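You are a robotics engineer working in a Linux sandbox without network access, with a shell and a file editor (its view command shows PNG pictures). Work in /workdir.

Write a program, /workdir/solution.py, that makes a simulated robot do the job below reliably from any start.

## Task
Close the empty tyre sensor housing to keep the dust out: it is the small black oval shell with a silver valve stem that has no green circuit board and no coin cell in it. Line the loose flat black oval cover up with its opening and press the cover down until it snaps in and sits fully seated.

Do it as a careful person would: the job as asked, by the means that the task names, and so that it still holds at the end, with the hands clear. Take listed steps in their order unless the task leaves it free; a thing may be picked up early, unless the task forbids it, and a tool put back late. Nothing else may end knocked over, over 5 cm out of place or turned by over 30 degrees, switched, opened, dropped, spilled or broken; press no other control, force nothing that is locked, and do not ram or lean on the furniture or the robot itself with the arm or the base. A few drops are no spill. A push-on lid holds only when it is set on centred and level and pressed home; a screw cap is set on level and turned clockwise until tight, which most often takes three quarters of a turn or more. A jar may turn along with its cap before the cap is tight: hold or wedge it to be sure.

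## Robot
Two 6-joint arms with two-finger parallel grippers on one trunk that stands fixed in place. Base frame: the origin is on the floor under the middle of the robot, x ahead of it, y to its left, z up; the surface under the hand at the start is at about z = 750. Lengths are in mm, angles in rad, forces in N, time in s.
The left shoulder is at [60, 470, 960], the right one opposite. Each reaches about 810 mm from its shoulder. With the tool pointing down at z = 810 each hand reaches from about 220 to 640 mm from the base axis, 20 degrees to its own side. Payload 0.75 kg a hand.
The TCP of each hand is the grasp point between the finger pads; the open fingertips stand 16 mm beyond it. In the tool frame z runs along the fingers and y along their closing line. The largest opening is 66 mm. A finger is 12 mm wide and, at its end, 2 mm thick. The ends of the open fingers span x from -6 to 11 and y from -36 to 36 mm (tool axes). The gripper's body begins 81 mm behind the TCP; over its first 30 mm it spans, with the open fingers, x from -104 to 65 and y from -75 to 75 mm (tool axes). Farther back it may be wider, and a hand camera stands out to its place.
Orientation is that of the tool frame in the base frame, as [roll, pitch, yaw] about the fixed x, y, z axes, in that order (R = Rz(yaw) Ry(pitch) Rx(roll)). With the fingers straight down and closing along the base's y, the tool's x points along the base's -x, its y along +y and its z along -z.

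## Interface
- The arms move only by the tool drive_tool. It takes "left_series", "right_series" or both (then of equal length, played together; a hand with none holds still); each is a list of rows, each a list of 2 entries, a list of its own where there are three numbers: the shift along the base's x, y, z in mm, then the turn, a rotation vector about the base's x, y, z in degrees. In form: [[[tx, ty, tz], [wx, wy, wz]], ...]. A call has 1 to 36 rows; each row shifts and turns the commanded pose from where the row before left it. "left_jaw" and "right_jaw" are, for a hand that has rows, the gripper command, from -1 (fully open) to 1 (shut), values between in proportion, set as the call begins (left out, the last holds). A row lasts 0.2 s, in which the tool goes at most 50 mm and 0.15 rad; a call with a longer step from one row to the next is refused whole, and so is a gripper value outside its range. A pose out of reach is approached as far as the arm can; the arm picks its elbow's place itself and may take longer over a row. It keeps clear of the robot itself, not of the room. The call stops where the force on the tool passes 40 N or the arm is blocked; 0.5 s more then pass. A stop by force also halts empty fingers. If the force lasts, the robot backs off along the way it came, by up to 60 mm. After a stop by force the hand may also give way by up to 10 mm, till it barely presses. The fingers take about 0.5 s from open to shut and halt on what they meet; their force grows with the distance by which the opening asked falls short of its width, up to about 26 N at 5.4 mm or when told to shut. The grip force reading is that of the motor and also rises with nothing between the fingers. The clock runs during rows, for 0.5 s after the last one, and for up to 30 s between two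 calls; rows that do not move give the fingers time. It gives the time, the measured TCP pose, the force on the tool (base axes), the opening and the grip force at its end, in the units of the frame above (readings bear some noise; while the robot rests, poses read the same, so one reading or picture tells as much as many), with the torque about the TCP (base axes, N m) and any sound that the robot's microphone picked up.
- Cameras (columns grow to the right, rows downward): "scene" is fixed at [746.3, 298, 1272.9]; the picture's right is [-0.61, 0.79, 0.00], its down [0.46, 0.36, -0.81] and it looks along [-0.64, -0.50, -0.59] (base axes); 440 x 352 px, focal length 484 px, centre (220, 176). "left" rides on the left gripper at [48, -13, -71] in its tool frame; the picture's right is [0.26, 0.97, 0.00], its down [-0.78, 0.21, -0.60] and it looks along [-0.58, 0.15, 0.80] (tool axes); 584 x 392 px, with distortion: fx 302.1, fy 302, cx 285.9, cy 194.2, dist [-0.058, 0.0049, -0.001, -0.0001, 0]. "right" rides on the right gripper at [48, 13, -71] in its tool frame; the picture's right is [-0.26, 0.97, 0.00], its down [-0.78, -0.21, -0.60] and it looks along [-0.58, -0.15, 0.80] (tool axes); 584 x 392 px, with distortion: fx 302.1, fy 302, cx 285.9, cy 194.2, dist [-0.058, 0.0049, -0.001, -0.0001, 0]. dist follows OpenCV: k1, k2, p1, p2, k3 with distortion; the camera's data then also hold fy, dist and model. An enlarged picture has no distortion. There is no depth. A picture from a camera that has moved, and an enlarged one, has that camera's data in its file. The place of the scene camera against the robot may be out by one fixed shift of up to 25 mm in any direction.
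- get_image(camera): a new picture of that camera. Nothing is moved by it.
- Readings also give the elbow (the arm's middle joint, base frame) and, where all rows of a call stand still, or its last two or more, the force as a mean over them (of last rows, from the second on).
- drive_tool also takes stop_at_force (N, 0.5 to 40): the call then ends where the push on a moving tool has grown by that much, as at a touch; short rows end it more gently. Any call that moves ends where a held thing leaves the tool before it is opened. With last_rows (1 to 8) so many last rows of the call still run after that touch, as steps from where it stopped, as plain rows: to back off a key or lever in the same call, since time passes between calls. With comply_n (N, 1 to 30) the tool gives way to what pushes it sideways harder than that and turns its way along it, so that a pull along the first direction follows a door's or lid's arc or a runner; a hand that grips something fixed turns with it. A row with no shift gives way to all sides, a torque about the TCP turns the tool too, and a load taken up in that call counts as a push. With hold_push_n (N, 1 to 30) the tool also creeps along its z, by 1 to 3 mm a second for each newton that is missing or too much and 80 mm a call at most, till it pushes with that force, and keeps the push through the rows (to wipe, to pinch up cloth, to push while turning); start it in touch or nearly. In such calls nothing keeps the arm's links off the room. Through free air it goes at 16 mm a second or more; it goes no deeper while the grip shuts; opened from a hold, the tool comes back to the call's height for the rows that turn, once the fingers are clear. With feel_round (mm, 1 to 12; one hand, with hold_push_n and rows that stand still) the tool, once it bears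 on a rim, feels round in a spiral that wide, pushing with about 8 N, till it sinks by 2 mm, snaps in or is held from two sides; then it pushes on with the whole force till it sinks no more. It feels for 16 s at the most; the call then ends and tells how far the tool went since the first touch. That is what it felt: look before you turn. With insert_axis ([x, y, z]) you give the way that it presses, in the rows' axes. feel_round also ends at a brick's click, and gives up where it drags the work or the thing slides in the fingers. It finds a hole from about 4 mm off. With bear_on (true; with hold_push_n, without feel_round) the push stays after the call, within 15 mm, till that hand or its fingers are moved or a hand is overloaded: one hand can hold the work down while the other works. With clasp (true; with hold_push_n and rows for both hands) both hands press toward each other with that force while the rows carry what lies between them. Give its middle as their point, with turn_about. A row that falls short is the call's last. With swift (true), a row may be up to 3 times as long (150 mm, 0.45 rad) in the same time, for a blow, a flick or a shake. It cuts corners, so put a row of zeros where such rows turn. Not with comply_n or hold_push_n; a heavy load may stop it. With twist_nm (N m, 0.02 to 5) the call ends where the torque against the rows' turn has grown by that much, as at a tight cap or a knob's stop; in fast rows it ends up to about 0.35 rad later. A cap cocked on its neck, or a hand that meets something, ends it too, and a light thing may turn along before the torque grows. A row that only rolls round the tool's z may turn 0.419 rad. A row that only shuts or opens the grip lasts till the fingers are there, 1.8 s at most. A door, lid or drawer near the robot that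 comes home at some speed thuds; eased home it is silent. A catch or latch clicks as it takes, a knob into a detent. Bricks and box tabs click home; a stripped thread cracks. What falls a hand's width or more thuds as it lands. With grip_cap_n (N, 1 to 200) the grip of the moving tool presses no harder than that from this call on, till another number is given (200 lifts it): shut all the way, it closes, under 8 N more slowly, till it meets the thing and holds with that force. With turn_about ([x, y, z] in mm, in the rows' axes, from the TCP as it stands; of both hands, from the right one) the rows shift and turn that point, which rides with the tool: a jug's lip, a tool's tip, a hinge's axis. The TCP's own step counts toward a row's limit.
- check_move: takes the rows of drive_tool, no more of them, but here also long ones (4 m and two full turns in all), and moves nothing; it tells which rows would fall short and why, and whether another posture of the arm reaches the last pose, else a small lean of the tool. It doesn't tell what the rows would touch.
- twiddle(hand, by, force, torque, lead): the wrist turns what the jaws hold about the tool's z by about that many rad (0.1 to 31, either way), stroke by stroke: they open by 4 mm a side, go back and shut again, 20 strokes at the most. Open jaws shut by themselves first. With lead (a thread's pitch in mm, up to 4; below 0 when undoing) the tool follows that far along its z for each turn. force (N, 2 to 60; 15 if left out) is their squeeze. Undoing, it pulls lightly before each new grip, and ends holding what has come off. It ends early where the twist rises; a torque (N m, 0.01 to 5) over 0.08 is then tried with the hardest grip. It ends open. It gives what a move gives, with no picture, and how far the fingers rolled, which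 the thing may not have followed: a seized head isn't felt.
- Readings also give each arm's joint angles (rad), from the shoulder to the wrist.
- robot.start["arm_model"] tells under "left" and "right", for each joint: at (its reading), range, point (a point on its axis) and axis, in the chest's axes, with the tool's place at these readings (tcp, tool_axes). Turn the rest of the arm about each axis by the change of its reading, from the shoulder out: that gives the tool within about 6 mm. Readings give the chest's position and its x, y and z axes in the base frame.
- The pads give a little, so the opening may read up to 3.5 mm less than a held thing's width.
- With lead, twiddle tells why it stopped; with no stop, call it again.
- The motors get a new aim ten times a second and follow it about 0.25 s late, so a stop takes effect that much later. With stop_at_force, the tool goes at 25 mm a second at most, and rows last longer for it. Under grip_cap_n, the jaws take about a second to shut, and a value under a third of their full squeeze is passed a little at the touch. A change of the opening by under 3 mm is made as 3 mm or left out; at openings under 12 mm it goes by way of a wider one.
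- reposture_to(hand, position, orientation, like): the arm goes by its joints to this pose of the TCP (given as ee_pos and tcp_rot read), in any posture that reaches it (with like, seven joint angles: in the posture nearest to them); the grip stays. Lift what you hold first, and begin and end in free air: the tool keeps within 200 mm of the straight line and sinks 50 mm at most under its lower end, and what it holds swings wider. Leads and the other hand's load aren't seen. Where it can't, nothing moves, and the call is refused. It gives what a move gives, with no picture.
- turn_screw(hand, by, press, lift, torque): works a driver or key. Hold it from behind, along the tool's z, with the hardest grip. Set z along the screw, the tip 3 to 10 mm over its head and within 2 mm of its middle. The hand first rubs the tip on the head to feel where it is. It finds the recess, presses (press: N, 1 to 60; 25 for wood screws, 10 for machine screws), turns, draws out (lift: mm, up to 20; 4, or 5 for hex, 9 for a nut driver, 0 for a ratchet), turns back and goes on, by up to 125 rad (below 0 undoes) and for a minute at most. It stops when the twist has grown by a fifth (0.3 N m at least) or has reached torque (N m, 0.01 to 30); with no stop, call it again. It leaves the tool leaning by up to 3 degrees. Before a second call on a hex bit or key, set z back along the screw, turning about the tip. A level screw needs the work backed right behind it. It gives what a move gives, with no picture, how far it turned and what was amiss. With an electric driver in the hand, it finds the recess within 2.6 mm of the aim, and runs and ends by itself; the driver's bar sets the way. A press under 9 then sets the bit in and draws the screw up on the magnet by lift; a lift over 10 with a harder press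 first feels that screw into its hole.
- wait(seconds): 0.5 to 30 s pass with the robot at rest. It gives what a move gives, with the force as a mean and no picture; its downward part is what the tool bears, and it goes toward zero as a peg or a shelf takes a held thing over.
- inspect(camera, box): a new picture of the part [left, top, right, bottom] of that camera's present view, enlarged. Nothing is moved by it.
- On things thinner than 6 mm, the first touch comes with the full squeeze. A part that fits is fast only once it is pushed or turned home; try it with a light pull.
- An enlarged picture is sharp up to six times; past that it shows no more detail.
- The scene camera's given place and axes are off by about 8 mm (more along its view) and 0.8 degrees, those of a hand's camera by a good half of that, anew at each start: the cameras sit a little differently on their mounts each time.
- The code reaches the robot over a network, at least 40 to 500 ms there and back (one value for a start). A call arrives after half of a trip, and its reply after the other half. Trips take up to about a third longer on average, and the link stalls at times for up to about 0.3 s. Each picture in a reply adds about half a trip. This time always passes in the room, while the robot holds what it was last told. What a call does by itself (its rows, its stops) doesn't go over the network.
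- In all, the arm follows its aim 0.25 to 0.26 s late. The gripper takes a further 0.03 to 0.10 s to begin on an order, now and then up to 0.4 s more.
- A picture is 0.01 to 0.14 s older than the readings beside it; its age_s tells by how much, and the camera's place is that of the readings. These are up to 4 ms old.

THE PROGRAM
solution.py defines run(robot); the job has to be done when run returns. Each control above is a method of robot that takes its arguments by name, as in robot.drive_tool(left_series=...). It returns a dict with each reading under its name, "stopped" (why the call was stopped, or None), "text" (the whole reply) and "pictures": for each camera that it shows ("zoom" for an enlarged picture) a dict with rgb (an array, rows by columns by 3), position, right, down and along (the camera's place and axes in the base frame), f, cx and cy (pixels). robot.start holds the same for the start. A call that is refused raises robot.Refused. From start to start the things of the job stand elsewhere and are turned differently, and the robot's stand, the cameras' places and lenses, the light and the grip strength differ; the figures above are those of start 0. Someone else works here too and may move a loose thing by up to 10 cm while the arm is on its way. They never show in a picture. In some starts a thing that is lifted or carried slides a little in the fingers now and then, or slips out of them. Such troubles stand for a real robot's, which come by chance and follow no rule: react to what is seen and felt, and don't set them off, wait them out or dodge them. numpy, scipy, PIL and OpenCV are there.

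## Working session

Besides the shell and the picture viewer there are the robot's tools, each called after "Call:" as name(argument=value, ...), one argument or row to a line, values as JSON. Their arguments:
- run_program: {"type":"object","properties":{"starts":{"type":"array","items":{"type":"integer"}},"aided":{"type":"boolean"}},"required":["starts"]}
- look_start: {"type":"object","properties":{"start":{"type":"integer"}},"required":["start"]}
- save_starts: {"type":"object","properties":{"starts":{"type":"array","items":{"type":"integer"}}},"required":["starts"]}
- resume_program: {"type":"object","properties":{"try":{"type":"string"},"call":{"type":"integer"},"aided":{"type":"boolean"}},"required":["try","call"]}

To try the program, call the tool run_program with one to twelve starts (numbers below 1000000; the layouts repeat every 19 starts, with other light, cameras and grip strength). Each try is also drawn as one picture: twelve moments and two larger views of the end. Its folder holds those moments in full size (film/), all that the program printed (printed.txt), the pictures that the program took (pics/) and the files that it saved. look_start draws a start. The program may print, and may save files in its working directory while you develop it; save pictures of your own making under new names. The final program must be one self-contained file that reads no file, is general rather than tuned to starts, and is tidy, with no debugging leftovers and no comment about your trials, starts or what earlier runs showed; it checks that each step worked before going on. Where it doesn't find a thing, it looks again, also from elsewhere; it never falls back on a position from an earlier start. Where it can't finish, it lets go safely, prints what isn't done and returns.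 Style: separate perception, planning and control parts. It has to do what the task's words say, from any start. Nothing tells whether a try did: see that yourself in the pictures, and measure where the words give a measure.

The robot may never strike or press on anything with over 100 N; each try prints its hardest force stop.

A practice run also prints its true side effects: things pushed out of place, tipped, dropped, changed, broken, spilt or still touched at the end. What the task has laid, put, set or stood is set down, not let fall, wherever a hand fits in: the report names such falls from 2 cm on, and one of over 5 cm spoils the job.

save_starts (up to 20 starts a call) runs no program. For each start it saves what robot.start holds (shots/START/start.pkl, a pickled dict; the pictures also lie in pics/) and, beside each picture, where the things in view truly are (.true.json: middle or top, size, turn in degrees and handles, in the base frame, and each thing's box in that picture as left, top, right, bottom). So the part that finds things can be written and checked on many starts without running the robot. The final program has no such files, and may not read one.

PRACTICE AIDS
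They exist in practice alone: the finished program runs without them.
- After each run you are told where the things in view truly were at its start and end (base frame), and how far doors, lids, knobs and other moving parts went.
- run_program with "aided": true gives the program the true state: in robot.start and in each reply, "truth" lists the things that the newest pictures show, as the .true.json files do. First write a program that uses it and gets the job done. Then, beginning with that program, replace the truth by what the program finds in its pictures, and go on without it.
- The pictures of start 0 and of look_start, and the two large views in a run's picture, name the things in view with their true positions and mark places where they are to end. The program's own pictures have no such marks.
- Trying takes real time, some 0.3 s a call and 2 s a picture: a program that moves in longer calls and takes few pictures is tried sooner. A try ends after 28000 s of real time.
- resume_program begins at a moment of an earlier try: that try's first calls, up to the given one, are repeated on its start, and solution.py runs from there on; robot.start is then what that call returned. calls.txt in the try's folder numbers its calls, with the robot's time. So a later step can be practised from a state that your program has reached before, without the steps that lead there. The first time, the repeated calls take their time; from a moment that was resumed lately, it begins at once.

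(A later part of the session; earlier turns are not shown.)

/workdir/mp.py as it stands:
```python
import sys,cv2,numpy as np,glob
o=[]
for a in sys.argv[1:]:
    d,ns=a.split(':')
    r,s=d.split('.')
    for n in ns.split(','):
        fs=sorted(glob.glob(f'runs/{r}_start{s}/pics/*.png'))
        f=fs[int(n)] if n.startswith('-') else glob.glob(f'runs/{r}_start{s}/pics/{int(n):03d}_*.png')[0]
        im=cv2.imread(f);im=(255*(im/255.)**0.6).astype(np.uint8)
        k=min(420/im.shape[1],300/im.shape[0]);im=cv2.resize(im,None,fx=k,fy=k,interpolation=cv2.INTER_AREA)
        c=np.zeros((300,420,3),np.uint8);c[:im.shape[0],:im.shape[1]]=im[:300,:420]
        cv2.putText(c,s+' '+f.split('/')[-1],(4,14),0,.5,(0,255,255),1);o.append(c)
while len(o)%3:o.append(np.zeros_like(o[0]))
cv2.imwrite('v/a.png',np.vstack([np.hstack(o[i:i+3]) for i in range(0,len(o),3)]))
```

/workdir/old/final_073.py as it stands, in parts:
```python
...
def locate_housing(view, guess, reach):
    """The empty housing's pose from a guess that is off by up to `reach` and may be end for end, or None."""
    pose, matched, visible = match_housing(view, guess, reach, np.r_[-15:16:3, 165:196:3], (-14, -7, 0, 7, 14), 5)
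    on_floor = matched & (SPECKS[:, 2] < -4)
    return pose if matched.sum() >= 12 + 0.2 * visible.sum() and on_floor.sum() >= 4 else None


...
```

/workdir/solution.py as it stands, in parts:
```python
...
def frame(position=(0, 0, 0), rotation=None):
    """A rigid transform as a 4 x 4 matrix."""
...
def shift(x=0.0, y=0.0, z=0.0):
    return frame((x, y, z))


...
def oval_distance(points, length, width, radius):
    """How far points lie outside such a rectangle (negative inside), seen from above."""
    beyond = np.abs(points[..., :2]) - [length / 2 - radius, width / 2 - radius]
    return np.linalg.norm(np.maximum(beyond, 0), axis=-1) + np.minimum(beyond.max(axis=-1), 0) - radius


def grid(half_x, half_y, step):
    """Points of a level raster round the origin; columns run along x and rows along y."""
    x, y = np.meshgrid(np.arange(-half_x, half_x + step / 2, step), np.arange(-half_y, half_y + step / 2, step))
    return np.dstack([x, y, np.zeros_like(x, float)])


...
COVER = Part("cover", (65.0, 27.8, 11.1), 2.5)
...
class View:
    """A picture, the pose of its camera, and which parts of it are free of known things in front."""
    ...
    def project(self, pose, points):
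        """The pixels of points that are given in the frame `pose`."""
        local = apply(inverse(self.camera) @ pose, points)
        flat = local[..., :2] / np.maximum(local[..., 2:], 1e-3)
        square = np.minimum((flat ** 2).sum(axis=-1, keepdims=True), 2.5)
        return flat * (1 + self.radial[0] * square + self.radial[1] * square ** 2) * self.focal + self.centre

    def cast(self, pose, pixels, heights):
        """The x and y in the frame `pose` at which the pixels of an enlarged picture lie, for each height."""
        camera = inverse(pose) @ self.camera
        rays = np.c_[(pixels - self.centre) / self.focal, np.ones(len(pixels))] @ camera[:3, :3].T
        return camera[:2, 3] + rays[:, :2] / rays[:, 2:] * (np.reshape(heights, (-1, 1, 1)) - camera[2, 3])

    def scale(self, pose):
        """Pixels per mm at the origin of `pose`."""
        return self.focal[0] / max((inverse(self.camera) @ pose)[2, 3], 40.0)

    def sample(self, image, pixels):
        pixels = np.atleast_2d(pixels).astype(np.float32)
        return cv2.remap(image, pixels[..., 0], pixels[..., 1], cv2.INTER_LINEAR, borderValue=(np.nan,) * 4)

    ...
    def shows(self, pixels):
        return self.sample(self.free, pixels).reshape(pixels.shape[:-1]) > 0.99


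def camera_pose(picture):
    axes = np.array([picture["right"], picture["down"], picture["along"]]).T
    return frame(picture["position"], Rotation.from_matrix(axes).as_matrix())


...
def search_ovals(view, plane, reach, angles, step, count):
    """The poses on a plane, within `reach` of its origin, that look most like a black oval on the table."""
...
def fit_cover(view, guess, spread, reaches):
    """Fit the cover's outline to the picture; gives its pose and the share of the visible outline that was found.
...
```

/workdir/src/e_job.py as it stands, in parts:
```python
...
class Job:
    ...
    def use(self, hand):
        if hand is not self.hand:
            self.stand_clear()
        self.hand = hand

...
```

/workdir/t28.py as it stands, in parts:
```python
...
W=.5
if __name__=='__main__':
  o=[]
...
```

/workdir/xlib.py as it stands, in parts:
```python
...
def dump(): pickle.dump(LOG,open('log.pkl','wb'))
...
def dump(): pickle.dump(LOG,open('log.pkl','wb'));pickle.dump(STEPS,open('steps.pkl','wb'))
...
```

View /workdir/v/a.png

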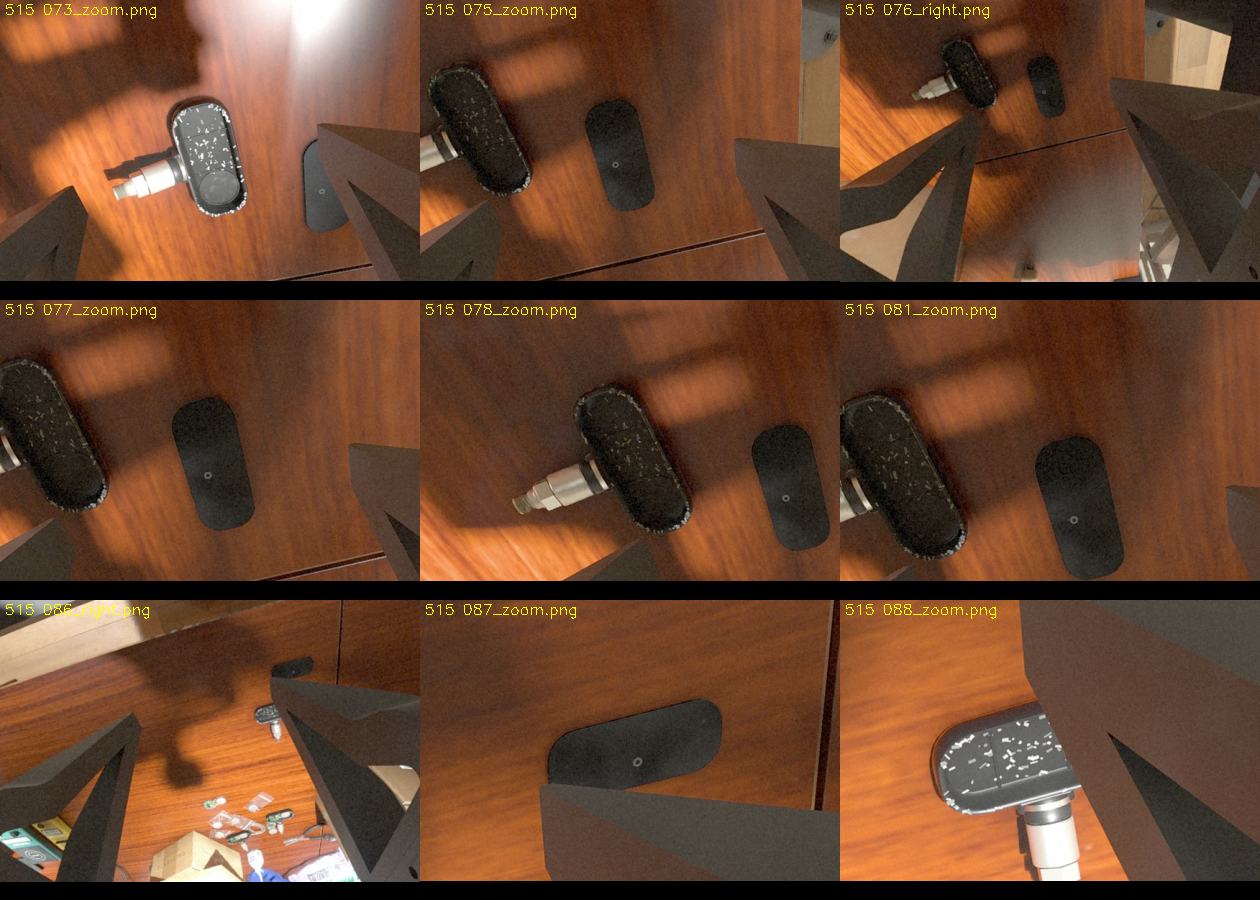

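```bash
cd /workdir && sed -n 1,260p src/b_vision.py; cat runs/074_start515/pics/075_zoom.json
```

```text
# ---------------------------------------------------------------- perception

def redness(rgb):
    """How much redder each pixel is than grey plastic; full glare, which only the table gives, counts as red."""
    red, green, _ = cv2.split(cv2.GaussianBlur(rgb, (0, 0), 0.6))
    lit = (green > 15) & (red < 200)
    grey = np.percentile(red[lit] / green[lit], 2) if lit.any() else 1.0
    return np.maximum(np.maximum(red - grey * green, 0), 2 * (red - 195)).astype(np.float32)


class View:
    """A picture, the pose of its camera, and which parts of it are free of known things in front."""

    def __init__(self, picture, camera):
        self.rgb = np.asarray(picture["rgb"], np.float32)
        self.camera = camera
        self.focal = np.array([picture["f"], picture.get("fy", picture["f"])], float)
        self.centre = np.array([picture["cx"], picture["cy"]], float) - 0.5
        self.radial = np.array(picture.get("dist", (0, 0)), float)[:2]
        self.size = np.array(self.rgb.shape[1::-1])
        self.red = redness(self.rgb)
        self.table = np.clip((self.red - 4) / 14, 0, 1)
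        self.free = np.ones_like(self.red)

    def project(self, pose, points):
        """The pixels of points that are given in the frame `pose`."""
        local = apply(inverse(self.camera) @ pose, points)
        flat = local[..., :2] / np.maximum(local[..., 2:], 1e-3)
        square = np.minimum((flat ** 2).sum(axis=-1, keepdims=True), 2.5)
        return flat * (1 + self.radial[0] * square + self.radial[1] * square ** 2) * self.focal + self.centre

    def cast(self, pose, pixels, heights):
        """The x and y in the frame `pose` at which the pixels of an enlarged picture lie, for each height."""
        camera = inverse(pose) @ self.camera
        rays = np.c_[(pixels - self.centre) / self.focal, np.ones(len(pixels))] @ camera[:3, :3].T
        return camera[:2, 3] + rays[:, :2] / rays[:, 2:] * (np.reshape(heights, (-1, 1, 1)) - camera[2, 3])

    def scale(self, pose):
        """Pixels per mm at the origin of `pose`."""
        return self.focal[0] / max((inverse(self.camera) @ pose)[2, 3], 40.0)

    def sample(self, image, pixels):
        pixels = np.atleast_2d(pixels).astype(np.float32)
        return cv2.remap(image, pixels[..., 0], pixels[..., 1], cv2.INTER_LINEAR, borderValue=(np.nan,) * 4)

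    def without(self, pose, *bodies):
        """This view with the given convex bodies masked out."""
        view = copy.copy(self)
        view.free = self.free.copy()
        for corners in bodies:
            pixels = np.round(np.clip(self.project(pose, corners), -2e4, 2e4)).astype(np.int32)
            cv2.fillConvexPoly(view.free, cv2.convexHull(pixels), 0)
        return view

    def shows(self, pixels):
        return self.sample(self.free, pixels).reshape(pixels.shape[:-1]) > 0.99


def camera_pose(picture):
    axes = np.array([picture["right"], picture["down"], picture["along"]]).T
    return frame(picture["position"], Rotation.from_matrix(axes).as_matrix())


def peak_offset(before, at, after):
    """Where the parabola through three samples has its top, in samples from the middle one."""
    return np.clip(0.5 * (before - after) / np.minimum(before - 2 * at + after, -1e-6), -0.5, 0.5)


def solve(residuals, start, spread, noise):
    """Robust least squares for values that are expected within about `spread` of zero."""
    values = np.array(start, float)
    stiffness = np.eye(len(values)) / np.square(spread)
    for _ in range(6):
        misfit = residuals(values) / noise
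        slope = np.array([residuals(values + d) / noise - misfit for d in np.eye(len(values)) * 1e-3]) / 1e-3
        weighted = slope / (1 + (misfit / 2) ** 2)
        step = np.linalg.solve(weighted @ slope.T + stiffness, weighted @ misfit + stiffness @ values)
        values -= step
        if np.abs(step).max() < 0.005:
            break
    return values


def search_ovals(view, plane, reach, angles, step, count):
    """The poses on a plane, within `reach` of its origin, that look most like a black oval on the table."""
    half = np.ceil((COVER.outline[0] / 2 + 6) / step) * step
    places = grid(reach[0] + half, reach[1] + half, step)
    pixels = view.project(plane, places)
    top = np.where(view.shows(pixels), view.sample(view.table, pixels) - 0.5, 0).astype(np.float32)
    layers = []
    for angle in angles:
        distance = oval_distance(apply(turn(Z, -angle), grid(half, half, step)), *COVER.outline) - 0.5
        inside = (distance < 0) * np.where(distance > -5, 3.0, 1.0)
        outside = 1.0 * ((distance > 0) & (distance < 5))
        kernel = outside / outside.sum() - inside / inside.sum()
        layers.append(cv2.matchTemplate(top, kernel.astype(np.float32), cv2.TM_CCORR))
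    border = int(half / step)
    places, scores, best = places[border:-border, border:-border], np.max(layers, axis=0), np.argmax(layers, axis=0)
    poses = []
    while len(poses) < count and scores.max() > 0.2:
        peak = np.unravel_index(scores.argmax(), scores.shape)
        poses.append(plane @ upright(*places[peak], angles[best[peak]]))
        scores[np.linalg.norm(places - places[peak], axis=-1) < 30] = 0
    return poses


# ---- the cover, by the outline of its top

def outline_points(outline, count=160):
    """Evenly spread points of an outline, and their outward normals."""
    ring = oval(*outline)
    ring = np.vstack([ring, ring[:1]])
    way = np.r_[0, np.cumsum(np.linalg.norm(np.diff(ring, axis=0), axis=1))]
    points = np.array([np.interp(np.arange(count) / count * way[-1], way, values) for values in ring.T]).T
    normals = np.cross(np.roll(points, -1, axis=0) - np.roll(points, 1, axis=0), Z)
    return points, normals / np.linalg.norm(normals, axis=1, keepdims=True)


def find_edges(view, pixels, normals, reach):
    """Near each pixel, the first step outward from grey plastic to red table or dark shade, and if there is one."""
    steps = np.arange(-np.ceil(reach) - 4.5, np.ceil(reach) + 4.6, 0.5)
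    tangents = np.c_[-normals[:, 1], normals[:, 0]]
    lines = pixels[:, None] + steps[None, :, None] * normals[:, None]
    image = np.dstack([view.red, view.rgb[..., 2]])
    profiles = np.mean([view.sample(image, lines + k * tangents[:, None]) for k in range(-3, 4)], axis=0)
    red, blue = np.lib.stride_tricks.sliding_window_view(profiles.transpose(2, 0, 1), 17, axis=2)
    kernel = np.arange(-8, 9) * np.exp(-0.5 * (np.arange(-8, 9) / 2.4) ** 2)
    kernel /= kernel[9:].sum()
    rise = np.nan_to_num(np.maximum(red @ kernel, 0) + 0.7 * np.maximum(-blue @ kernel, 0))
    before, at, after = rise[:, :-2], rise[:, 1:-1], rise[:, 2:]
    clutter = np.nan_to_num(3 * red[:, 1:-1, 0] + 0.2 * blue[:, 1:-1, 0]) + 4
    peaks = np.where((at >= before) & (at >= after), at / (at + clutter), 0)
    first = np.maximum.accumulate(np.pad(peaks, ((0, 0), (1, 0)))[:, :-1], axis=1) < 0.25
    scores = peaks * np.where(first, 1, 0.3) * np.exp(-0.5 * (steps[9:-9] / reach) ** 2)
    best = np.arange(len(pixels)), scores.argmax(axis=1)
    offset = steps[9:-9][best[1]] + 0.5 * peak_offset(before[best], at[best], after[best])
    return pixels + offset[:, None] * normals, peaks[best] > 0.2


def fit_cover(view, guess, spread, reaches):
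    """Fit the cover's outline to the picture; gives its pose and the share of the visible outline that was found.

    `spread` tells how far the guess may be off along and about its own axes, and `reaches` how far
    to search in each round. A seventh value takes up how far the picture's blur shifts all edges.
    """
    points, outward = outline_points(COVER.outline)
    values, scale, share = np.zeros(7), view.scale(guess), 0.0
    for reach in reaches:
        reach = max(reach * scale, 2.0)
        pose = guess @ from_vector(values[:6])
        pixels = view.project(pose, points)
        tangents = view.project(pose, points + 0.1 * np.cross(Z, outward)) - pixels
        normals = np.c_[-tangents[:, 1], tangents[:, 0]] / np.linalg.norm(tangents, axis=1, keepdims=True)
        usable = view.shows(pixels + 4 * normals) & view.shows(pixels)
        edges, found = find_edges(view, pixels, normals, reach)
        found &= usable
        if found.sum() < 25:
            return pose, 0.0

        def residuals(v):
            return ((view.project(guess @ from_vector(v[:6]), points) - edges) * normals).sum(axis=1)[found] + v[6]

        values = solve(residuals, values, np.r_[spread, 0.5], max(reach / 5, 0.6))
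        share = np.sum(np.abs(residuals(values)) < max(1.2, 0.3 * scale)) / usable.sum()
    return guess @ from_vector(values[:6]), share


def looks_plain(view, pose):
    """Whether the oval at a pose is evenly grey, apart from the mark near the cover's middle."""
    places = grid(28, 11, 0.25)
    pixels = view.project(pose, places)
    wanted = view.shows(pixels) & (np.abs(places[..., 0]) > 4) & (oval_distance(places, *COVER.outline) < -5)
    if wanted.mean() < 0.3:
        return False
    light = np.log(cv2.GaussianBlur(np.nan_to_num(view.sample(view.rgb, pixels))[..., 1], (0, 0), 1) + 15)
    marks = np.abs(light - cv2.medianBlur(light, 5)) + cv2.morphologyEx(light, cv2.MORPH_TOPHAT, np.ones((9, 9)))
    return np.mean(marks[wanted] > 0.25) < 0.01 and view.sample(view.table, pixels)[wanted].mean() < 0.4


def locate_cover(view, guess, reach):
    """The cover's pose from a guess that is off by up to `reach`, or None where it isn't to be seen."""
    starts = search_ovals(view, guess, (reach, reach), range(-15, 16, 3), 1.0, 1) + [guess]
    fits = [fit_cover(view, start, [3, 3, 8, 4, 4, 3], (3, 2, 1.5, 0.7, 0.5)) for start in starts]
    pose, share = max(fits, key=lambda fit: fit[1])
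    return pose if share > 0.7 and looks_plain(view, pose) else None


def locate_held_cover(view, tips, guess):
    """The cover's pose between the fingertips, or None. Turned starts keep the fit off the edges of shadows."""
    spread = [3, 0.5, 1, 1.5, 5, 2]
    best = fit_cover(view, tips @ guess, spread, (5, 3, 1.5, 0.7, 0.5))
    for angle in (-5, -2, 2, 5):
        fit = fit_cover(view, tips @ turn(Z, angle) @ guess, spread, (2, 1.5, 0.7, 0.5))
        if fit[1] > best[1] + 0.05:
            best = fit
    return inverse(tips) @ best[0] if best[1] > 0.75 else None


def has_slid(view, pose):
    """Whether the held cover is no longer at its pose in the picture, judged by its free end."""
    fits = [fit_cover(view, pose, [1, 0.3, 0.3, 0.3, 2, 0.5], reaches) for reaches in ((0.5, 0.5), (3, 1.5, 0.5))]
    found, share = max(fits, key=lambda fit: fit[1])
    moved = np.linalg.norm(view.project(found, -32 * X) - view.project(pose, -32 * X)) / view.scale(pose)
    return share < 0.6 or moved > 0.7


# ---- a cover that may lean on the housing, black on black, by its mark

def find_mark(view, plane, reach):
    """The pixel that looks most like the cover's mark within `reach` of a plane's origin, and how much so."""
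    pixels = view.project(plane, grid(reach + 5, reach + 5, 0.25))
    light = np.log(cv2.GaussianBlur(np.nan_to_num(view.sample(view.rgb, pixels))[..., 1], (0, 0), 1) + 15)
    light = cv2.morphologyEx(light, cv2.MORPH_TOPHAT, np.ones((15, 15)))
    ring = np.exp(-((np.linalg.norm(grid(5, 5, 0.25), axis=-1) - 1.25) / 0.7) ** 2).astype(np.float32)
    pixels = pixels[20:-20, 20:-20]
    grey = view.sample(cv2.blur(view.free * (1 - view.table), (15, 15)), pixels) > 0.2
    scores = cv2.matchTemplate(light, ring, cv2.TM_CCOEFF_NORMED) * grey
    return pixels[np.unravel_index(scores.argmax(), scores.shape)], scores.max()


def marked_poses(view, mark, rests):
    """The poses that put the cover's mark at a pixel, for each way in which it may rest over the table."""
    for rest, angle in product(rests, range(0, 360, 3)):
        pose = upright(0, 0, TABLE_HEIGHT + COVER.height, angle) @ rest
        place = apply(pose, MARK)
        yield shift(*view.cast(frame(), mark[None], place[2])[0, 0] - place[:2]) @ pose


def locate_by_mark(view, guess, reach, rests):
    """The rough pose of a cover within `reach` of a guess that rests in one of the given ways, or None."""
    mark, likeness = find_mark(view, level(guess), reach + 5)
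    points, outward = outline_points(COVER.outline, 60)
    rings = points + np.reshape([-3, -1, 1, 3], (4, 1, 1)) * outward
    light = cv2.GaussianBlur(np.log(view.rgb[..., 1] + 15), (0, 0), 0.3 * view.scale(guess))

    def score(pose):
        pixels = view.project(pose, rings)
        table, brightness = (np.nan_to_num(view.sample(image, pixels)) for image in (view.table, light))
        edge = np.minimum(np.abs(brightness[2] - brightness[1]) / 0.3, 1)
        return np.mean(([-2, -2, 1, 1] @ table + edge) * view.shows(pixels).all(axis=0)) / 2

    pose = max(marked_poses(view, mark, rests), key=score)
    return pose if likeness > 0.8 and score(pose) > 0.3 else None


def locate_resting_cover(view, guess, reach):
    """The rough pose of a cover that lies on the table or on the housing, or leans, or None."""
    leans = [turn(Y, pitch) @ turn(X, roll) for pitch, roll in product(range(-30, 31, 10), range(-36, 37, 18))]
    rests = [shift(z=-apply(lean, oval(*COVER.outline))[:, 2].min()) @ lean for lean in leans]
    rests.append(shift(z=HOUSING.height))
    return locate_by_mark(view, guess, reach, [shift(z=error) @ rest for rest in rests for error in (-3, 3)])


def locate_seated_cover(view, guess, reach):
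    return locate_by_mark(view, guess, reach, [shift(z=HOUSING.height)])


# ---- the housing, by its specks
{"position": [323.6, -69.3, 945.8], "right": [-0.9673, 0.2538, -0.0002], "down": [0.2047, 0.7807, 0.5904], "along": [0.15, 0.5711, -0.8071], "f": 540.8, "cx": 275.8, "cy": 348.5, "age_s": 0.113}
```

```bash
cd /workdir && sed -n 260,420p src/b_vision.py; sed -n 90,145p src/a_geom.py; grep -n "def view" -A28 src/d_arm.py
```

```text
# ---- the housing, by its specks

PATTERN_STEP = 0.2


def find_specks(view, scale):
    """The pixels at the middle of light specks; lines and edges give none."""
    sigma = 0.45 * scale
    light = cv2.GaussianBlur(np.log(view.rgb[..., 1] + view.rgb[..., 2] + 30), (0, 0), sigma)
    xx, yy, xy = (cv2.Sobel(light, cv2.CV_32F, *order) * sigma ** 2 / 4 for order in ((2, 0), (0, 2), (1, 1)))
    bulge = cv2.GaussianBlur(np.maximum(-(xx + yy) / 2 - np.hypot((xx - yy) / 2, xy), 0), (0, 0), sigma / 2)
    peaks = (bulge == cv2.dilate(bulge, np.ones((5, 5)))) & (bulge > 0.012) & (view.free > 0)
    rows, columns = np.add(np.nonzero(peaks[1:-1, 1:-1]), 1)
    return np.c_[columns + peak_offset(*(bulge[rows, columns + k] for k in (-1, 0, 1))),
                 rows + peak_offset(*(bulge[rows + k, columns] for k in (-1, 0, 1)))]


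def vote_poses(view, specks, guess, reach, angles, heights, count):
    """The poses near a guess for which most pairs of a known and a seen speck agree."""
    cell, candidates = 0.5, []
    half = int(reach / cell)
    size = 2 * half + 1
    for height in heights:
        places = view.cast(guess, specks, SPECKS[:, 2] + height)
        for angle in angles:
            cells = np.round((places - apply(turn(Z, angle), SPECKS)[:, None, :2]) / cell).reshape(-1, 2) + half
            cells = cells[((cells >= 0) & (cells < size)).all(axis=1)].astype(int)
            votes = np.bincount(cells @ [size, 1], minlength=size ** 2).reshape(size, size).astype(np.float32)
            votes = cv2.GaussianBlur(votes, (0, 0), 0.9) - cv2.GaussianBlur(votes, (0, 0), 3)
            x, y = (np.array(np.unravel_index(votes.argmax(), votes.shape)) - half) * cell
            candidates.append((votes.max(), guess @ upright(x, y, height, angle)))
    return [pose for _, pose in sorted(candidates, key=lambda candidate: -candidate[0])[:count]]


def fit_specks(view, specks, guess, play):
    """Fit the known specks to the seen ones; gives the pose, and which of them match and which are in view.

    `play` tells how far the guess may be off in tilt; its height may be off by a little more.
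    """
    values, scale, tree = np.zeros(6), view.scale(guess), cKDTree(specks)
    for reach in (1.2, 1.2, 0.9, 0.9, 0.6, 0.5, 0.5):
        pixels = view.project(guess @ from_vector(values), SPECKS)
        distance, nearest = tree.query(pixels)
        visible = view.shows(pixels)
        paired = visible & (distance < reach * scale)
        if paired.sum() < 3:
            break

        def residuals(v):
            return (view.project(guess @ from_vector(v), SPECKS[paired]) - specks[nearest[paired]]).ravel()

        values = solve(residuals, values, np.array([3, 3, 1.6 * play, play, play, 3]), reach * scale / 3)
    return guess @ from_vector(values), visible & (distance < 0.35 * scale), visible


def match_housing(view, guess, reach, angles, heights, play):
    """The best of several fits of the housing's specks."""
    specks = find_specks(view, view.scale(guess))
    if len(specks) < 3:
        return guess, np.zeros(len(SPECKS), bool), np.ones(len(SPECKS), bool)
    starts = vote_poses(view, specks, guess, reach, angles, heights, 6)
    return max((fit_specks(view, specks, start, play) for start in starts), key=lambda fit: fit[1].sum())


def locate_housing(view, guess, reach):
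    """The empty housing's pose from a guess that is off by up to `reach` and may be end for end, or None."""
    pose, matched, visible = match_housing(view, guess, reach, np.r_[-15:16:3, 165:196:3], (-14, -7, 0, 7, 14), 5)
    on_floor = matched & (SPECKS[:, 2] < -4)
    return pose if matched.sum() >= 12 + 0.2 * visible.sum() and on_floor.sum() >= 4 else None


def locate_covered_housing(view, cover, guess):
    """The housing's pose by the specks that a cover leaves in sight, or None where too few show."""
    view = view.without(cover, hull_of(COVER, 0.5))
    pose, matched, visible = match_housing(view, guess, 25, range(-15, 16, 3), (-7, 0, 7), 3)
    return level(pose) if matched.sum() >= max(7, 0.38 * visible.sum()) else None


def rim_pattern(view, housing, margin):
    """The fine pattern in the plane of the housing's rim, seen from above, and where it is in view."""
    places = grid(34 + margin, 16 + margin, PATTERN_STEP) + 0.3 * Z
    pixels = view.project(housing, places)
    seen = view.shows(pixels).astype(np.float32)
    light = np.log(np.nan_to_num(view.sample(view.rgb, pixels))[..., 1:].sum(axis=-1) + 30) * seen
    fine, coarse = (cv2.GaussianBlur(light, (0, 0), sigma) / (cv2.GaussianBlur(seen, (0, 0), sigma) + 1e-3)
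                    for sigma in (1.2, 5))
    return np.clip(fine - coarse, -0.25, 0.25) * seen, seen


def learn_rim(view, housing):
    """The pattern of the rim alone, and the band that it fills."""
    pattern, seen = rim_pattern(view, housing, 0)
    band = seen * (np.abs(oval_distance(grid(34, 16, PATTERN_STEP), *HOUSING.outline) + 1.5) < 1.3)
    return pattern * band, band


def follow_rim(view, rim, guess, reach):
    """The housing's pose by what shows of its rim, from a guess that is shifted by up to `reach`, or None."""
    known, band = rim
    pattern, seen = rim_pattern(view, guess, reach)
    shared, known_energy, seen_energy = (cv2.matchTemplate(image, template, cv2.TM_CCORR) for image, template in
                                         ((pattern, known), (seen, known ** 2), (pattern ** 2, band)))
    floor = 0.02 * np.sum(known ** 2)
    scores = shared / np.sqrt((np.abs(known_energy) + floor) * (np.abs(seen_energy) + floor))
    row, column = np.add(np.unravel_index(scores[1:-1, 1:-1].argmax(), np.subtract(scores.shape, 2)), 1)
    peak = np.array([column + peak_offset(*scores[row, column - 1:column + 2]),
                     row + peak_offset(*scores[row - 1:row + 2, column])])
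    rivals = scores.copy()
    rivals[max(row - 5, 0):row + 6, max(column - 5, 0):column + 6] = 0
    distinct = scores[row, column] > max(0.3, rivals.max() + 0.08)
    return guess @ shift(*peak * PATTERN_STEP - reach) if distinct else None


LOCATE = {HOUSING: locate_housing, COVER: locate_cover,
          RESTING_COVER: locate_resting_cover, SEATED_COVER: locate_seated_cover}


# ---- the fingers

def finger_edges(opening):
    """Points along the end and the far edge of each finger, in the frame between the fingertips."""
    lines = np.array([[(5.2, -0.2, 0), (-5.9, -0.2, 0)], [(-5.9, -0.2, 0), (-13.7, 2.1, 22)]]) + [0, opening / 2, 0]
    lines = np.vstack([lines, lines[:, ::-1] * [1, -1, 1]])
    part = np.linspace(0.1, 0.9, 12)[None, :, None]
    return lines[:, :1] * (1 - part) + lines[:, 1:] * part


def finger_bodies(opening):
    """The corners of both fingers with a small margin, in the frame between the fingertips."""
    corners = np.array([(5.6, -0.6, -0.4), (-6.3, -0.6, -0.4), (5.6, 2.4, -0.4), (-6.3, 2.4, -0.4),
                        (14, -0.6, 50), (-25, -0.6, 50), (14, 26, 50), (-25, 26, 50)]) + [0, opening / 2, 0]
    return corners, corners * [1, -1, 1]


def locate_camera(pictures, mount, opening):
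    """Where a hand's camera truly sits, from the open fingers in pictures with different backgrounds."""
    view = View(pictures[0], mount)
    contrast = np.mean([np.log(np.float32(picture["rgb"]) + 8) @ np.float32([1.3, -0.35, -0.65])
                        for picture in pictures], axis=0)
    lines = finger_edges(opening)
    points = lines.reshape(-1, 3)
    along = np.diff(view.project(frame(), lines[:, [0, -1]]), axis=1)[:, 0]
    normals = np.c_[along[:, 1], -along[:, 0]] / np.linalg.norm(along, axis=1)[:, None]
    normals = np.repeat(normals, lines.shape[1], axis=0)
    offset = np.zeros(3)
    for step, blur, cap in ((1.0, 1.5, 0.5), (0.08, 0.8, 1.0)):
        smooth = cv2.GaussianBlur(contrast, (0, 0), blur)
        trials = offset + step * np.mgrid[-18:19, -18:19, -18:19].reshape(3, -1).T
        pixels = view.project(frame(), points[:, None] + trials[None]).reshape(len(points), 37, -1, 2)
        rise = [view.sample(smooth, line + 1.3 * blur * normal) - view.sample(smooth, line - 1.3 * blur * normal)
                for line, normal in zip(pixels, normals)]
        offset = trials[np.argmax(np.clip(np.nan_to_num(rise), -0.2, cap).sum(axis=0))]
    return shift(*-offset) @ mount


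def grid(half_x, half_y, step):
    """Points of a level raster round the origin; columns run along x and rows along y."""
    x, y = np.meshgrid(np.arange(-half_x, half_x + step / 2, step), np.arange(-half_y, half_y + step / 2, step))
    return np.dstack([x, y, np.zeros_like(x, float)])


# ---------------------------------------------------------------- the parts and the gripper

# A part's frame lies in the middle of its top, with x along its length and z up. Its outline is a
# rounded rectangle: length, width and corner radius. The housing's valve stem points along -y.
Part = namedtuple("Part", "name outline height")
COVER = Part("cover", (65.0, 27.8, 11.1), 2.5)
RESTING_COVER = COVER._replace(name="cover at the housing")
SEATED_COVER = COVER._replace(name="closed housing")
HOUSING = Part("housing", (66.8, 29.7, 12.0), 10.7)
STEM = np.array([(x, y, z) for x in (-11, 5) for y in (-58, -14) for z in (-8, 15)], float)
MARK = np.array([0.6, -4.0, 0.0])    # the small light ring on the cover
TABLE_HEIGHT = 750.0

# The light specks on the housing's rim and on its floor. They show in light and shade, where its black outline doesn't.
SPECKS = np.array([
    (-31.1, -7.7, 0.0), (-30.0, -9.4, 0.1), (-28.1, -11.6, -0.1), (-20.6, -13.6, 0.1), (-18.1, -13.4, 0.0),
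    (-16.9, -14.0, 0.1), (3.2, -13.7, 0.6), (16.9, -13.8, 0.7), (21.8, -13.7, 0.8), (24.8, -13.4, 0.2),
    (26.3, -12.3, 0.1), (28.6, -10.3, 0.3), (29.4, -10.5, -0.3), (31.5, -8.0, 0.1), (30.4, -7.6, 0.6),
    (31.7, -6.0, 0.6), (31.8, -4.2, 0.6), (32.0, -0.1, 0.3), (32.3, 1.6, 0.2), (32.6, 4.1, -0.2), (30.4, 7.4, 0.4),
    (31.5, 7.9, 0.0), (30.7, 9.3, 0.3), (29.2, 9.3, 0.4), (29.3, 10.8, 0.6), (27.3, 11.1, 0.5), (26.9, 12.2, 0.7),
    (25.1, 13.0, 0.5), (23.1, 13.2, 0.3), (22.0, 13.9, 0.4), (13.9, 13.3, 0.2), (10.7, 13.7, 0.1), (4.7, 13.2, 0.1),
    (-0.2, 13.7, 0.1), (-7.3, 13.7, 0.0), (-21.6, 13.6, -0.1), (-23.7, 13.7, 0.3), (-25.4, 12.3, 0.4),
    (-28.4, 11.0, 0.3), (-29.5, 9.1, 0.3), (-31.1, 6.4, 0.2),
    (-24.9, -9.6, -7.8), (-22.7, -6.8, -8.0), (-21.3, 7.6, -8.1), (-21.1, 0.6, -7.8), (-17.0, 1.7, -8.3),
    (-17.0, -2.4, -8.0), (-16.6, 4.8, -8.1), (-15.5, 1.8, -8.2), (-15.5, -8.4, -8.2), (-13.7, -8.1, -8.2),
    (-11.7, 9.2, -8.0), (-11.4, -1.2, -7.9), (-10.9, -5.3, -8.0), (-10.6, 4.8, -8.1), (-10.1, 0.5, -8.0),
    (-9.5, -0.7, -8.0), (-9.4, -3.4, -8.1), (-8.7, -9.4, -8.0), (-7.3, -7.0, -8.2), (-6.7, -0.4, -8.0),
    (-6.2, 2.3, -8.0), (-5.8, -10.2, -7.9), (-4.0, -4.1, -8.0), (-3.7, 0.7, -8.2), (-3.5, 7.9, -8.0),
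    (-2.8, -6.3, -8.1), (-2.3, 9.7, -8.0), (-2.0, -0.9, -8.0), (-1.8, -4.6, -8.2), (-1.3, 0.6, -8.1),
    (-0.4, -5.5, -8.1), (0.3, -11.1, -8.2), (2.1, 10.6, -8.0), (2.2, -3.3, -8.0), (2.5, -0.7, -8.1), (3.2, 1.3, -8.0),
    (3.9, 6.4, -8.0), (5.3, 5.1, -8.1), (5.7, -3.2, -8.2), (6.2, 10.1, -8.1), (6.3, 5.7, -8.2), (6.6, -0.1, -8.0),
    (8.3, -8.5, -8.2), (8.4, 4.3, -8.1), (8.4, 9.8, -8.1), (9.2, -0.7, -8.1),
])

# The frame between the fingertips, in the tool frame: z up along the fingers, x toward the camera.
TIPS = shift(5.5, 0, 16) @ turn(X, 180)
FULL_OPENING = 66.0
PAD_GIVE = 0.6    # the opening reads this much less than the width of a firmly held thing


def hull_of(part, margin=0.0):
    """The corners of a part's convex body, grown by a margin."""
    outline = np.add(part.outline, [2 * margin, 2 * margin, margin])
    return np.vstack([oval(*outline), oval(*outline, -1.5 if part is COVER else -part.height)])
255:    def view(self, picture):
256-        return View(picture, self.tips @ self.mount).without(self.tips, *finger_bodies(self.opening))
257-
258-    def past_cover(self, view):
259-        """A view with the held cover, if any, masked out."""
260-        return view if self.held is None else view.without(self.tips @ self.held, hull_of(COVER, 0.3))
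261-
262-    def close_up(self, margin, *poses):
263-        """An enlarged view of the parts at these poses and of `margin` round them."""
264-        whole = View(self.start_picture, self.tips @ self.mount)
265-        outline = oval(*np.add(HOUSING.outline, [2 * margin, 2 * margin, margin]))
266-        pixels = np.vstack([whole.project(pose, outline) for pose in poses])
267-        box = np.r_[np.clip(pixels.min(axis=0), 0, whole.size - 30), np.clip(pixels.max(axis=0), 30, whole.size)]
268-        return self.view(self.robot.inspect(camera=self.side, box=[int(side) for side in box])["pictures"]["zoom"])
```

```bash
cd /workdir && cat > t515.py <<'E'
import json,sys,cv2,numpy as np
from solution import *
def load(run,n):
    import glob
    f=glob.glob(f'runs/{run}/pics/{n:03d}_*.png')[0]
    p=json.load(open(f[:-4]+'.json'));p['rgb']=cv2.imread(f)[...,::-1].copy()
    return View(p,camera_pose(p))
for n in (75,77,81,87,93,95,103,104,106):
    v=load('074_start515',n)
    c=v.cast(frame(),np.array([v.size/2.]),752.5)[0,0]
    g=search_ovals(v,shift(*c,752.5),(40,40),range(0,180,4),1.0,1)
    if not g: print(n,'none');continue
    g=g[0]
    pose,share=fit_cover(v,g,[3,3,8,4,4,3],(3,2,1.5,.7,.5))
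    places = grid(28, 11, 0.25)
    pixels = v.project(pose, places)
    wanted = v.shows(pixels) & (np.abs(places[..., 0]) > 4) & (oval_distance(places, *COVER.outline) < -5)
    raw=np.nan_to_num(v.sample(v.rgb, pixels))[..., 1]
    light = np.log(cv2.GaussianBlur(raw, (0, 0), 1) + 15)
    marks = np.abs(light - cv2.medianBlur(light, 5)) + cv2.morphologyEx(light, cv2.MORPH_TOPHAT, np.ones((9, 9)))
    print(n,np.round(pose[:3,3],1),'share %.2f'%share,'marks %.4f'%np.mean(marks[wanted]>.25),'table %.2f'%v.sample(v.table,pixels)[wanted].mean(),'level %.1f sd %.1f'%(raw[wanted].mean(),raw[wanted].std()),'scale %.1f'%v.scale(pose))
E
python3 t515.py; python3 mp.py 074.515:91,93,95,102,103,104,106,109,111
```

```text
75 [343.1  13.3 747.7] share 0.97 marks 0.0130 table 0.00 level 10.2 sd 4.3 scale 2.6
77 [343.4  14.2 745.2] share 0.99 marks 0.0115 table 0.00 level 10.2 sd 4.0 scale 3.0
81 [343.4  14.2 745.2] share 0.98 marks 0.0112 table 0.00 level 9.4 sd 3.9 scale 3.3
87 [348.2   7.  746.8] share 0.84 marks 0.0020 table 0.00 level 14.2 sd 3.8 scale 3.7
93 [343.1  14.3 744.4] share 0.99 marks 0.0045 table 0.00 level 13.2 sd 4.4 scale 2.5
95 [341.3  16.7 748. ] share 0.95 marks 0.0177 table 0.00 level 6.2 sd 2.7 scale 3.9
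103 [347.7   6.4 747.8] share 0.86 marks 0.0026 table 0.00 level 13.8 sd 3.3 scale 3.6
104 [417.2 -25.4 748. ] share 0.36 marks 0.1251 table 0.47 level 51.7 sd 35.9 scale 4.5
106 [407.5 -12.1 734.1] share 0.51 marks 0.0960 table 0.02 level 89.8 sd 30.9 scale 2.4
```

View /workdir/v/a.png

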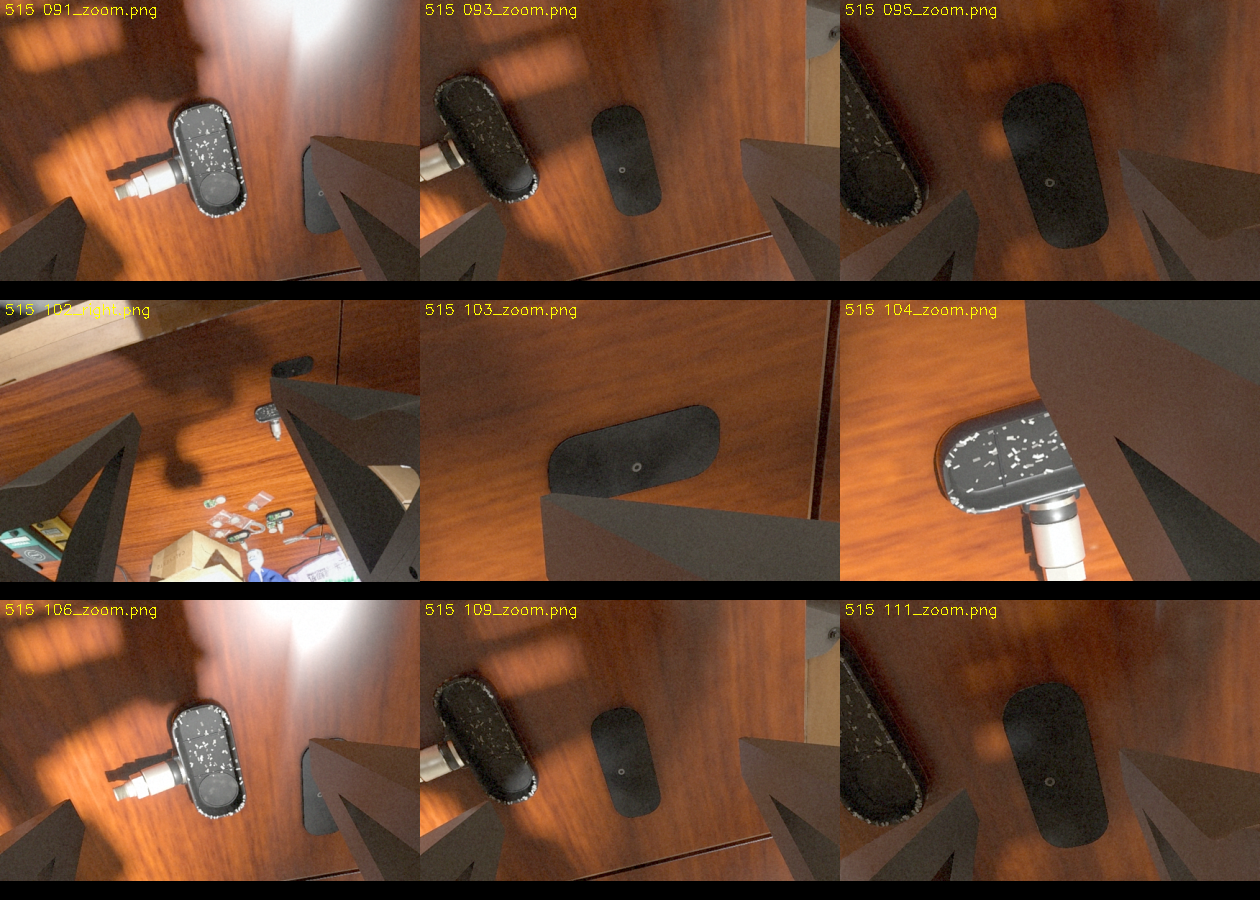

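```bash
cd /workdir && nproc && cat > plainset.py <<'E'
import json,sys,glob,pickle,cv2,numpy as np
from multiprocessing import Pool
sys.path.insert(0,'old')
from final_073 import *
cv2.setNumThreads(1)
def load(f):
    p=json.load(open(f[:-4]+'.json'));p['rgb']=cv2.imread(f)[...,::-1].copy()
    return View(p,camera_pose(p))
def patch(v,pose):
    places = grid(28, 11, 0.25)
    pixels = v.project(pose, places)
    wanted = v.shows(pixels) & (np.abs(places[..., 0]) > 4) & (oval_distance(places, *COVER.outline) < -5)
    return np.nan_to_num(v.sample(v.rgb, pixels)).astype(np.float32),wanted,v.scale(pose)
def one(f):
    try:
        v=load(f)
        c=v.cast(frame(),np.array([v.size/2.]),756)[0,0]
        out=[]
        for g in search_ovals(v,shift(*c,756),(30,30),range(0,180,6),1.5,1):
            h=locate_housing(v,g@shift(z=4),14)
            if h is not None:
                out.append(('H',f,0,*patch(v,h@shift(z=2.5))))
            pose,share=fit_cover(v,g,[3,3,8,4,4,3],(3,2,1.5,.7,.5))
            if share>0.7: out.append(('C' if h is None else 'HC',f,share,*patch(v,pose)))
        return out
    except Exception as e:
        return []
if __name__=='__main__':
    fs=[f for r in sys.argv[1:] for f in sorted(glob.glob(f'runs/{r}_start*/pics/*_zoom.png'))]
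    print(len(fs))
    with Pool() as p: res=[x for o in p.imap(one,fs,8) for x in o]
    pickle.dump(res,open('plain.pkl','wb'))
    from collections import Counter;print(Counter(r[0] for r in res))
E
OMP_NUM_THREADS=1 timeout 560 python3 plainset.py 063 067 072 073 074
```

```text
2
2122
Counter({'C': 932, 'H': 416, 'HC': 95})
```

```bash
cd /workdir && cat > plainev.py <<'E'
import pickle,cv2,numpy as np
res=pickle.load(open('plain.pkl','rb'))
def marks(raw,sig=1,off=15,ch=1):
    g=raw[...,1] if ch==1 else raw[...,1:].mean(-1)
    light=np.log(cv2.GaussianBlur(np.ascontiguousarray(g),(0,0),sig)+off)
    return np.abs(light-cv2.medianBlur(light,5))+cv2.morphologyEx(light,cv2.MORPH_TOPHAT,np.ones((9,9)))
rows=[]
for k,f,sh,raw,w,sc in res:
    if w.mean()<.3: continue
    m=marks(raw)[w]; m2=marks(raw,1,15,2)[w]; m3=marks(raw,1,30,2)[w]
    rows.append((k,f,sh,sc,raw[...,1][w].mean(),np.percentile(m,99),np.median(m),np.percentile(m2,99),np.median(m2),np.percentile(m3,99),np.median(m3)))
import matplotlib; matplotlib.use('Agg'); import matplotlib.pyplot as plt
fig,ax=plt.subplots(2,3,figsize=(15,9))
for k,c in (('C','b'),('H','r'),('HC','orange')):
    a=np.array([r[2:] for r in rows if r[0]==k and (k!='C' or r[2]>.85)])
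    for j in range(3):
        ax[0,j].loglog(a[:,4+2*j],a[:,3+2*j],'.',c=c,ms=3); ax[0,j].set_xlabel('median')
        ax[1,j].loglog(a[:,2],a[:,3+2*j],'.',c=c,ms=3); ax[1,j].set_xlabel('level')
for a in ax.ravel(): a.axhline(.25,c='k',lw=.5);a.grid(True,'both',lw=.2)
plt.tight_layout();plt.savefig('v/a.png',dpi=85)
pickle.dump(rows,open('plainrows.pkl','wb'))
E
python3 plainev.py
```

```text
Traceback (most recent call last):
  File "/workdir/plainev.py", line 12, in <module>
    import matplotlib; matplotlib.use('Agg'); import matplotlib.pyplot as plt
    ^^^^^^^^^^^^^^^^^
ModuleNotFoundError: No module named 'matplotlib'
```

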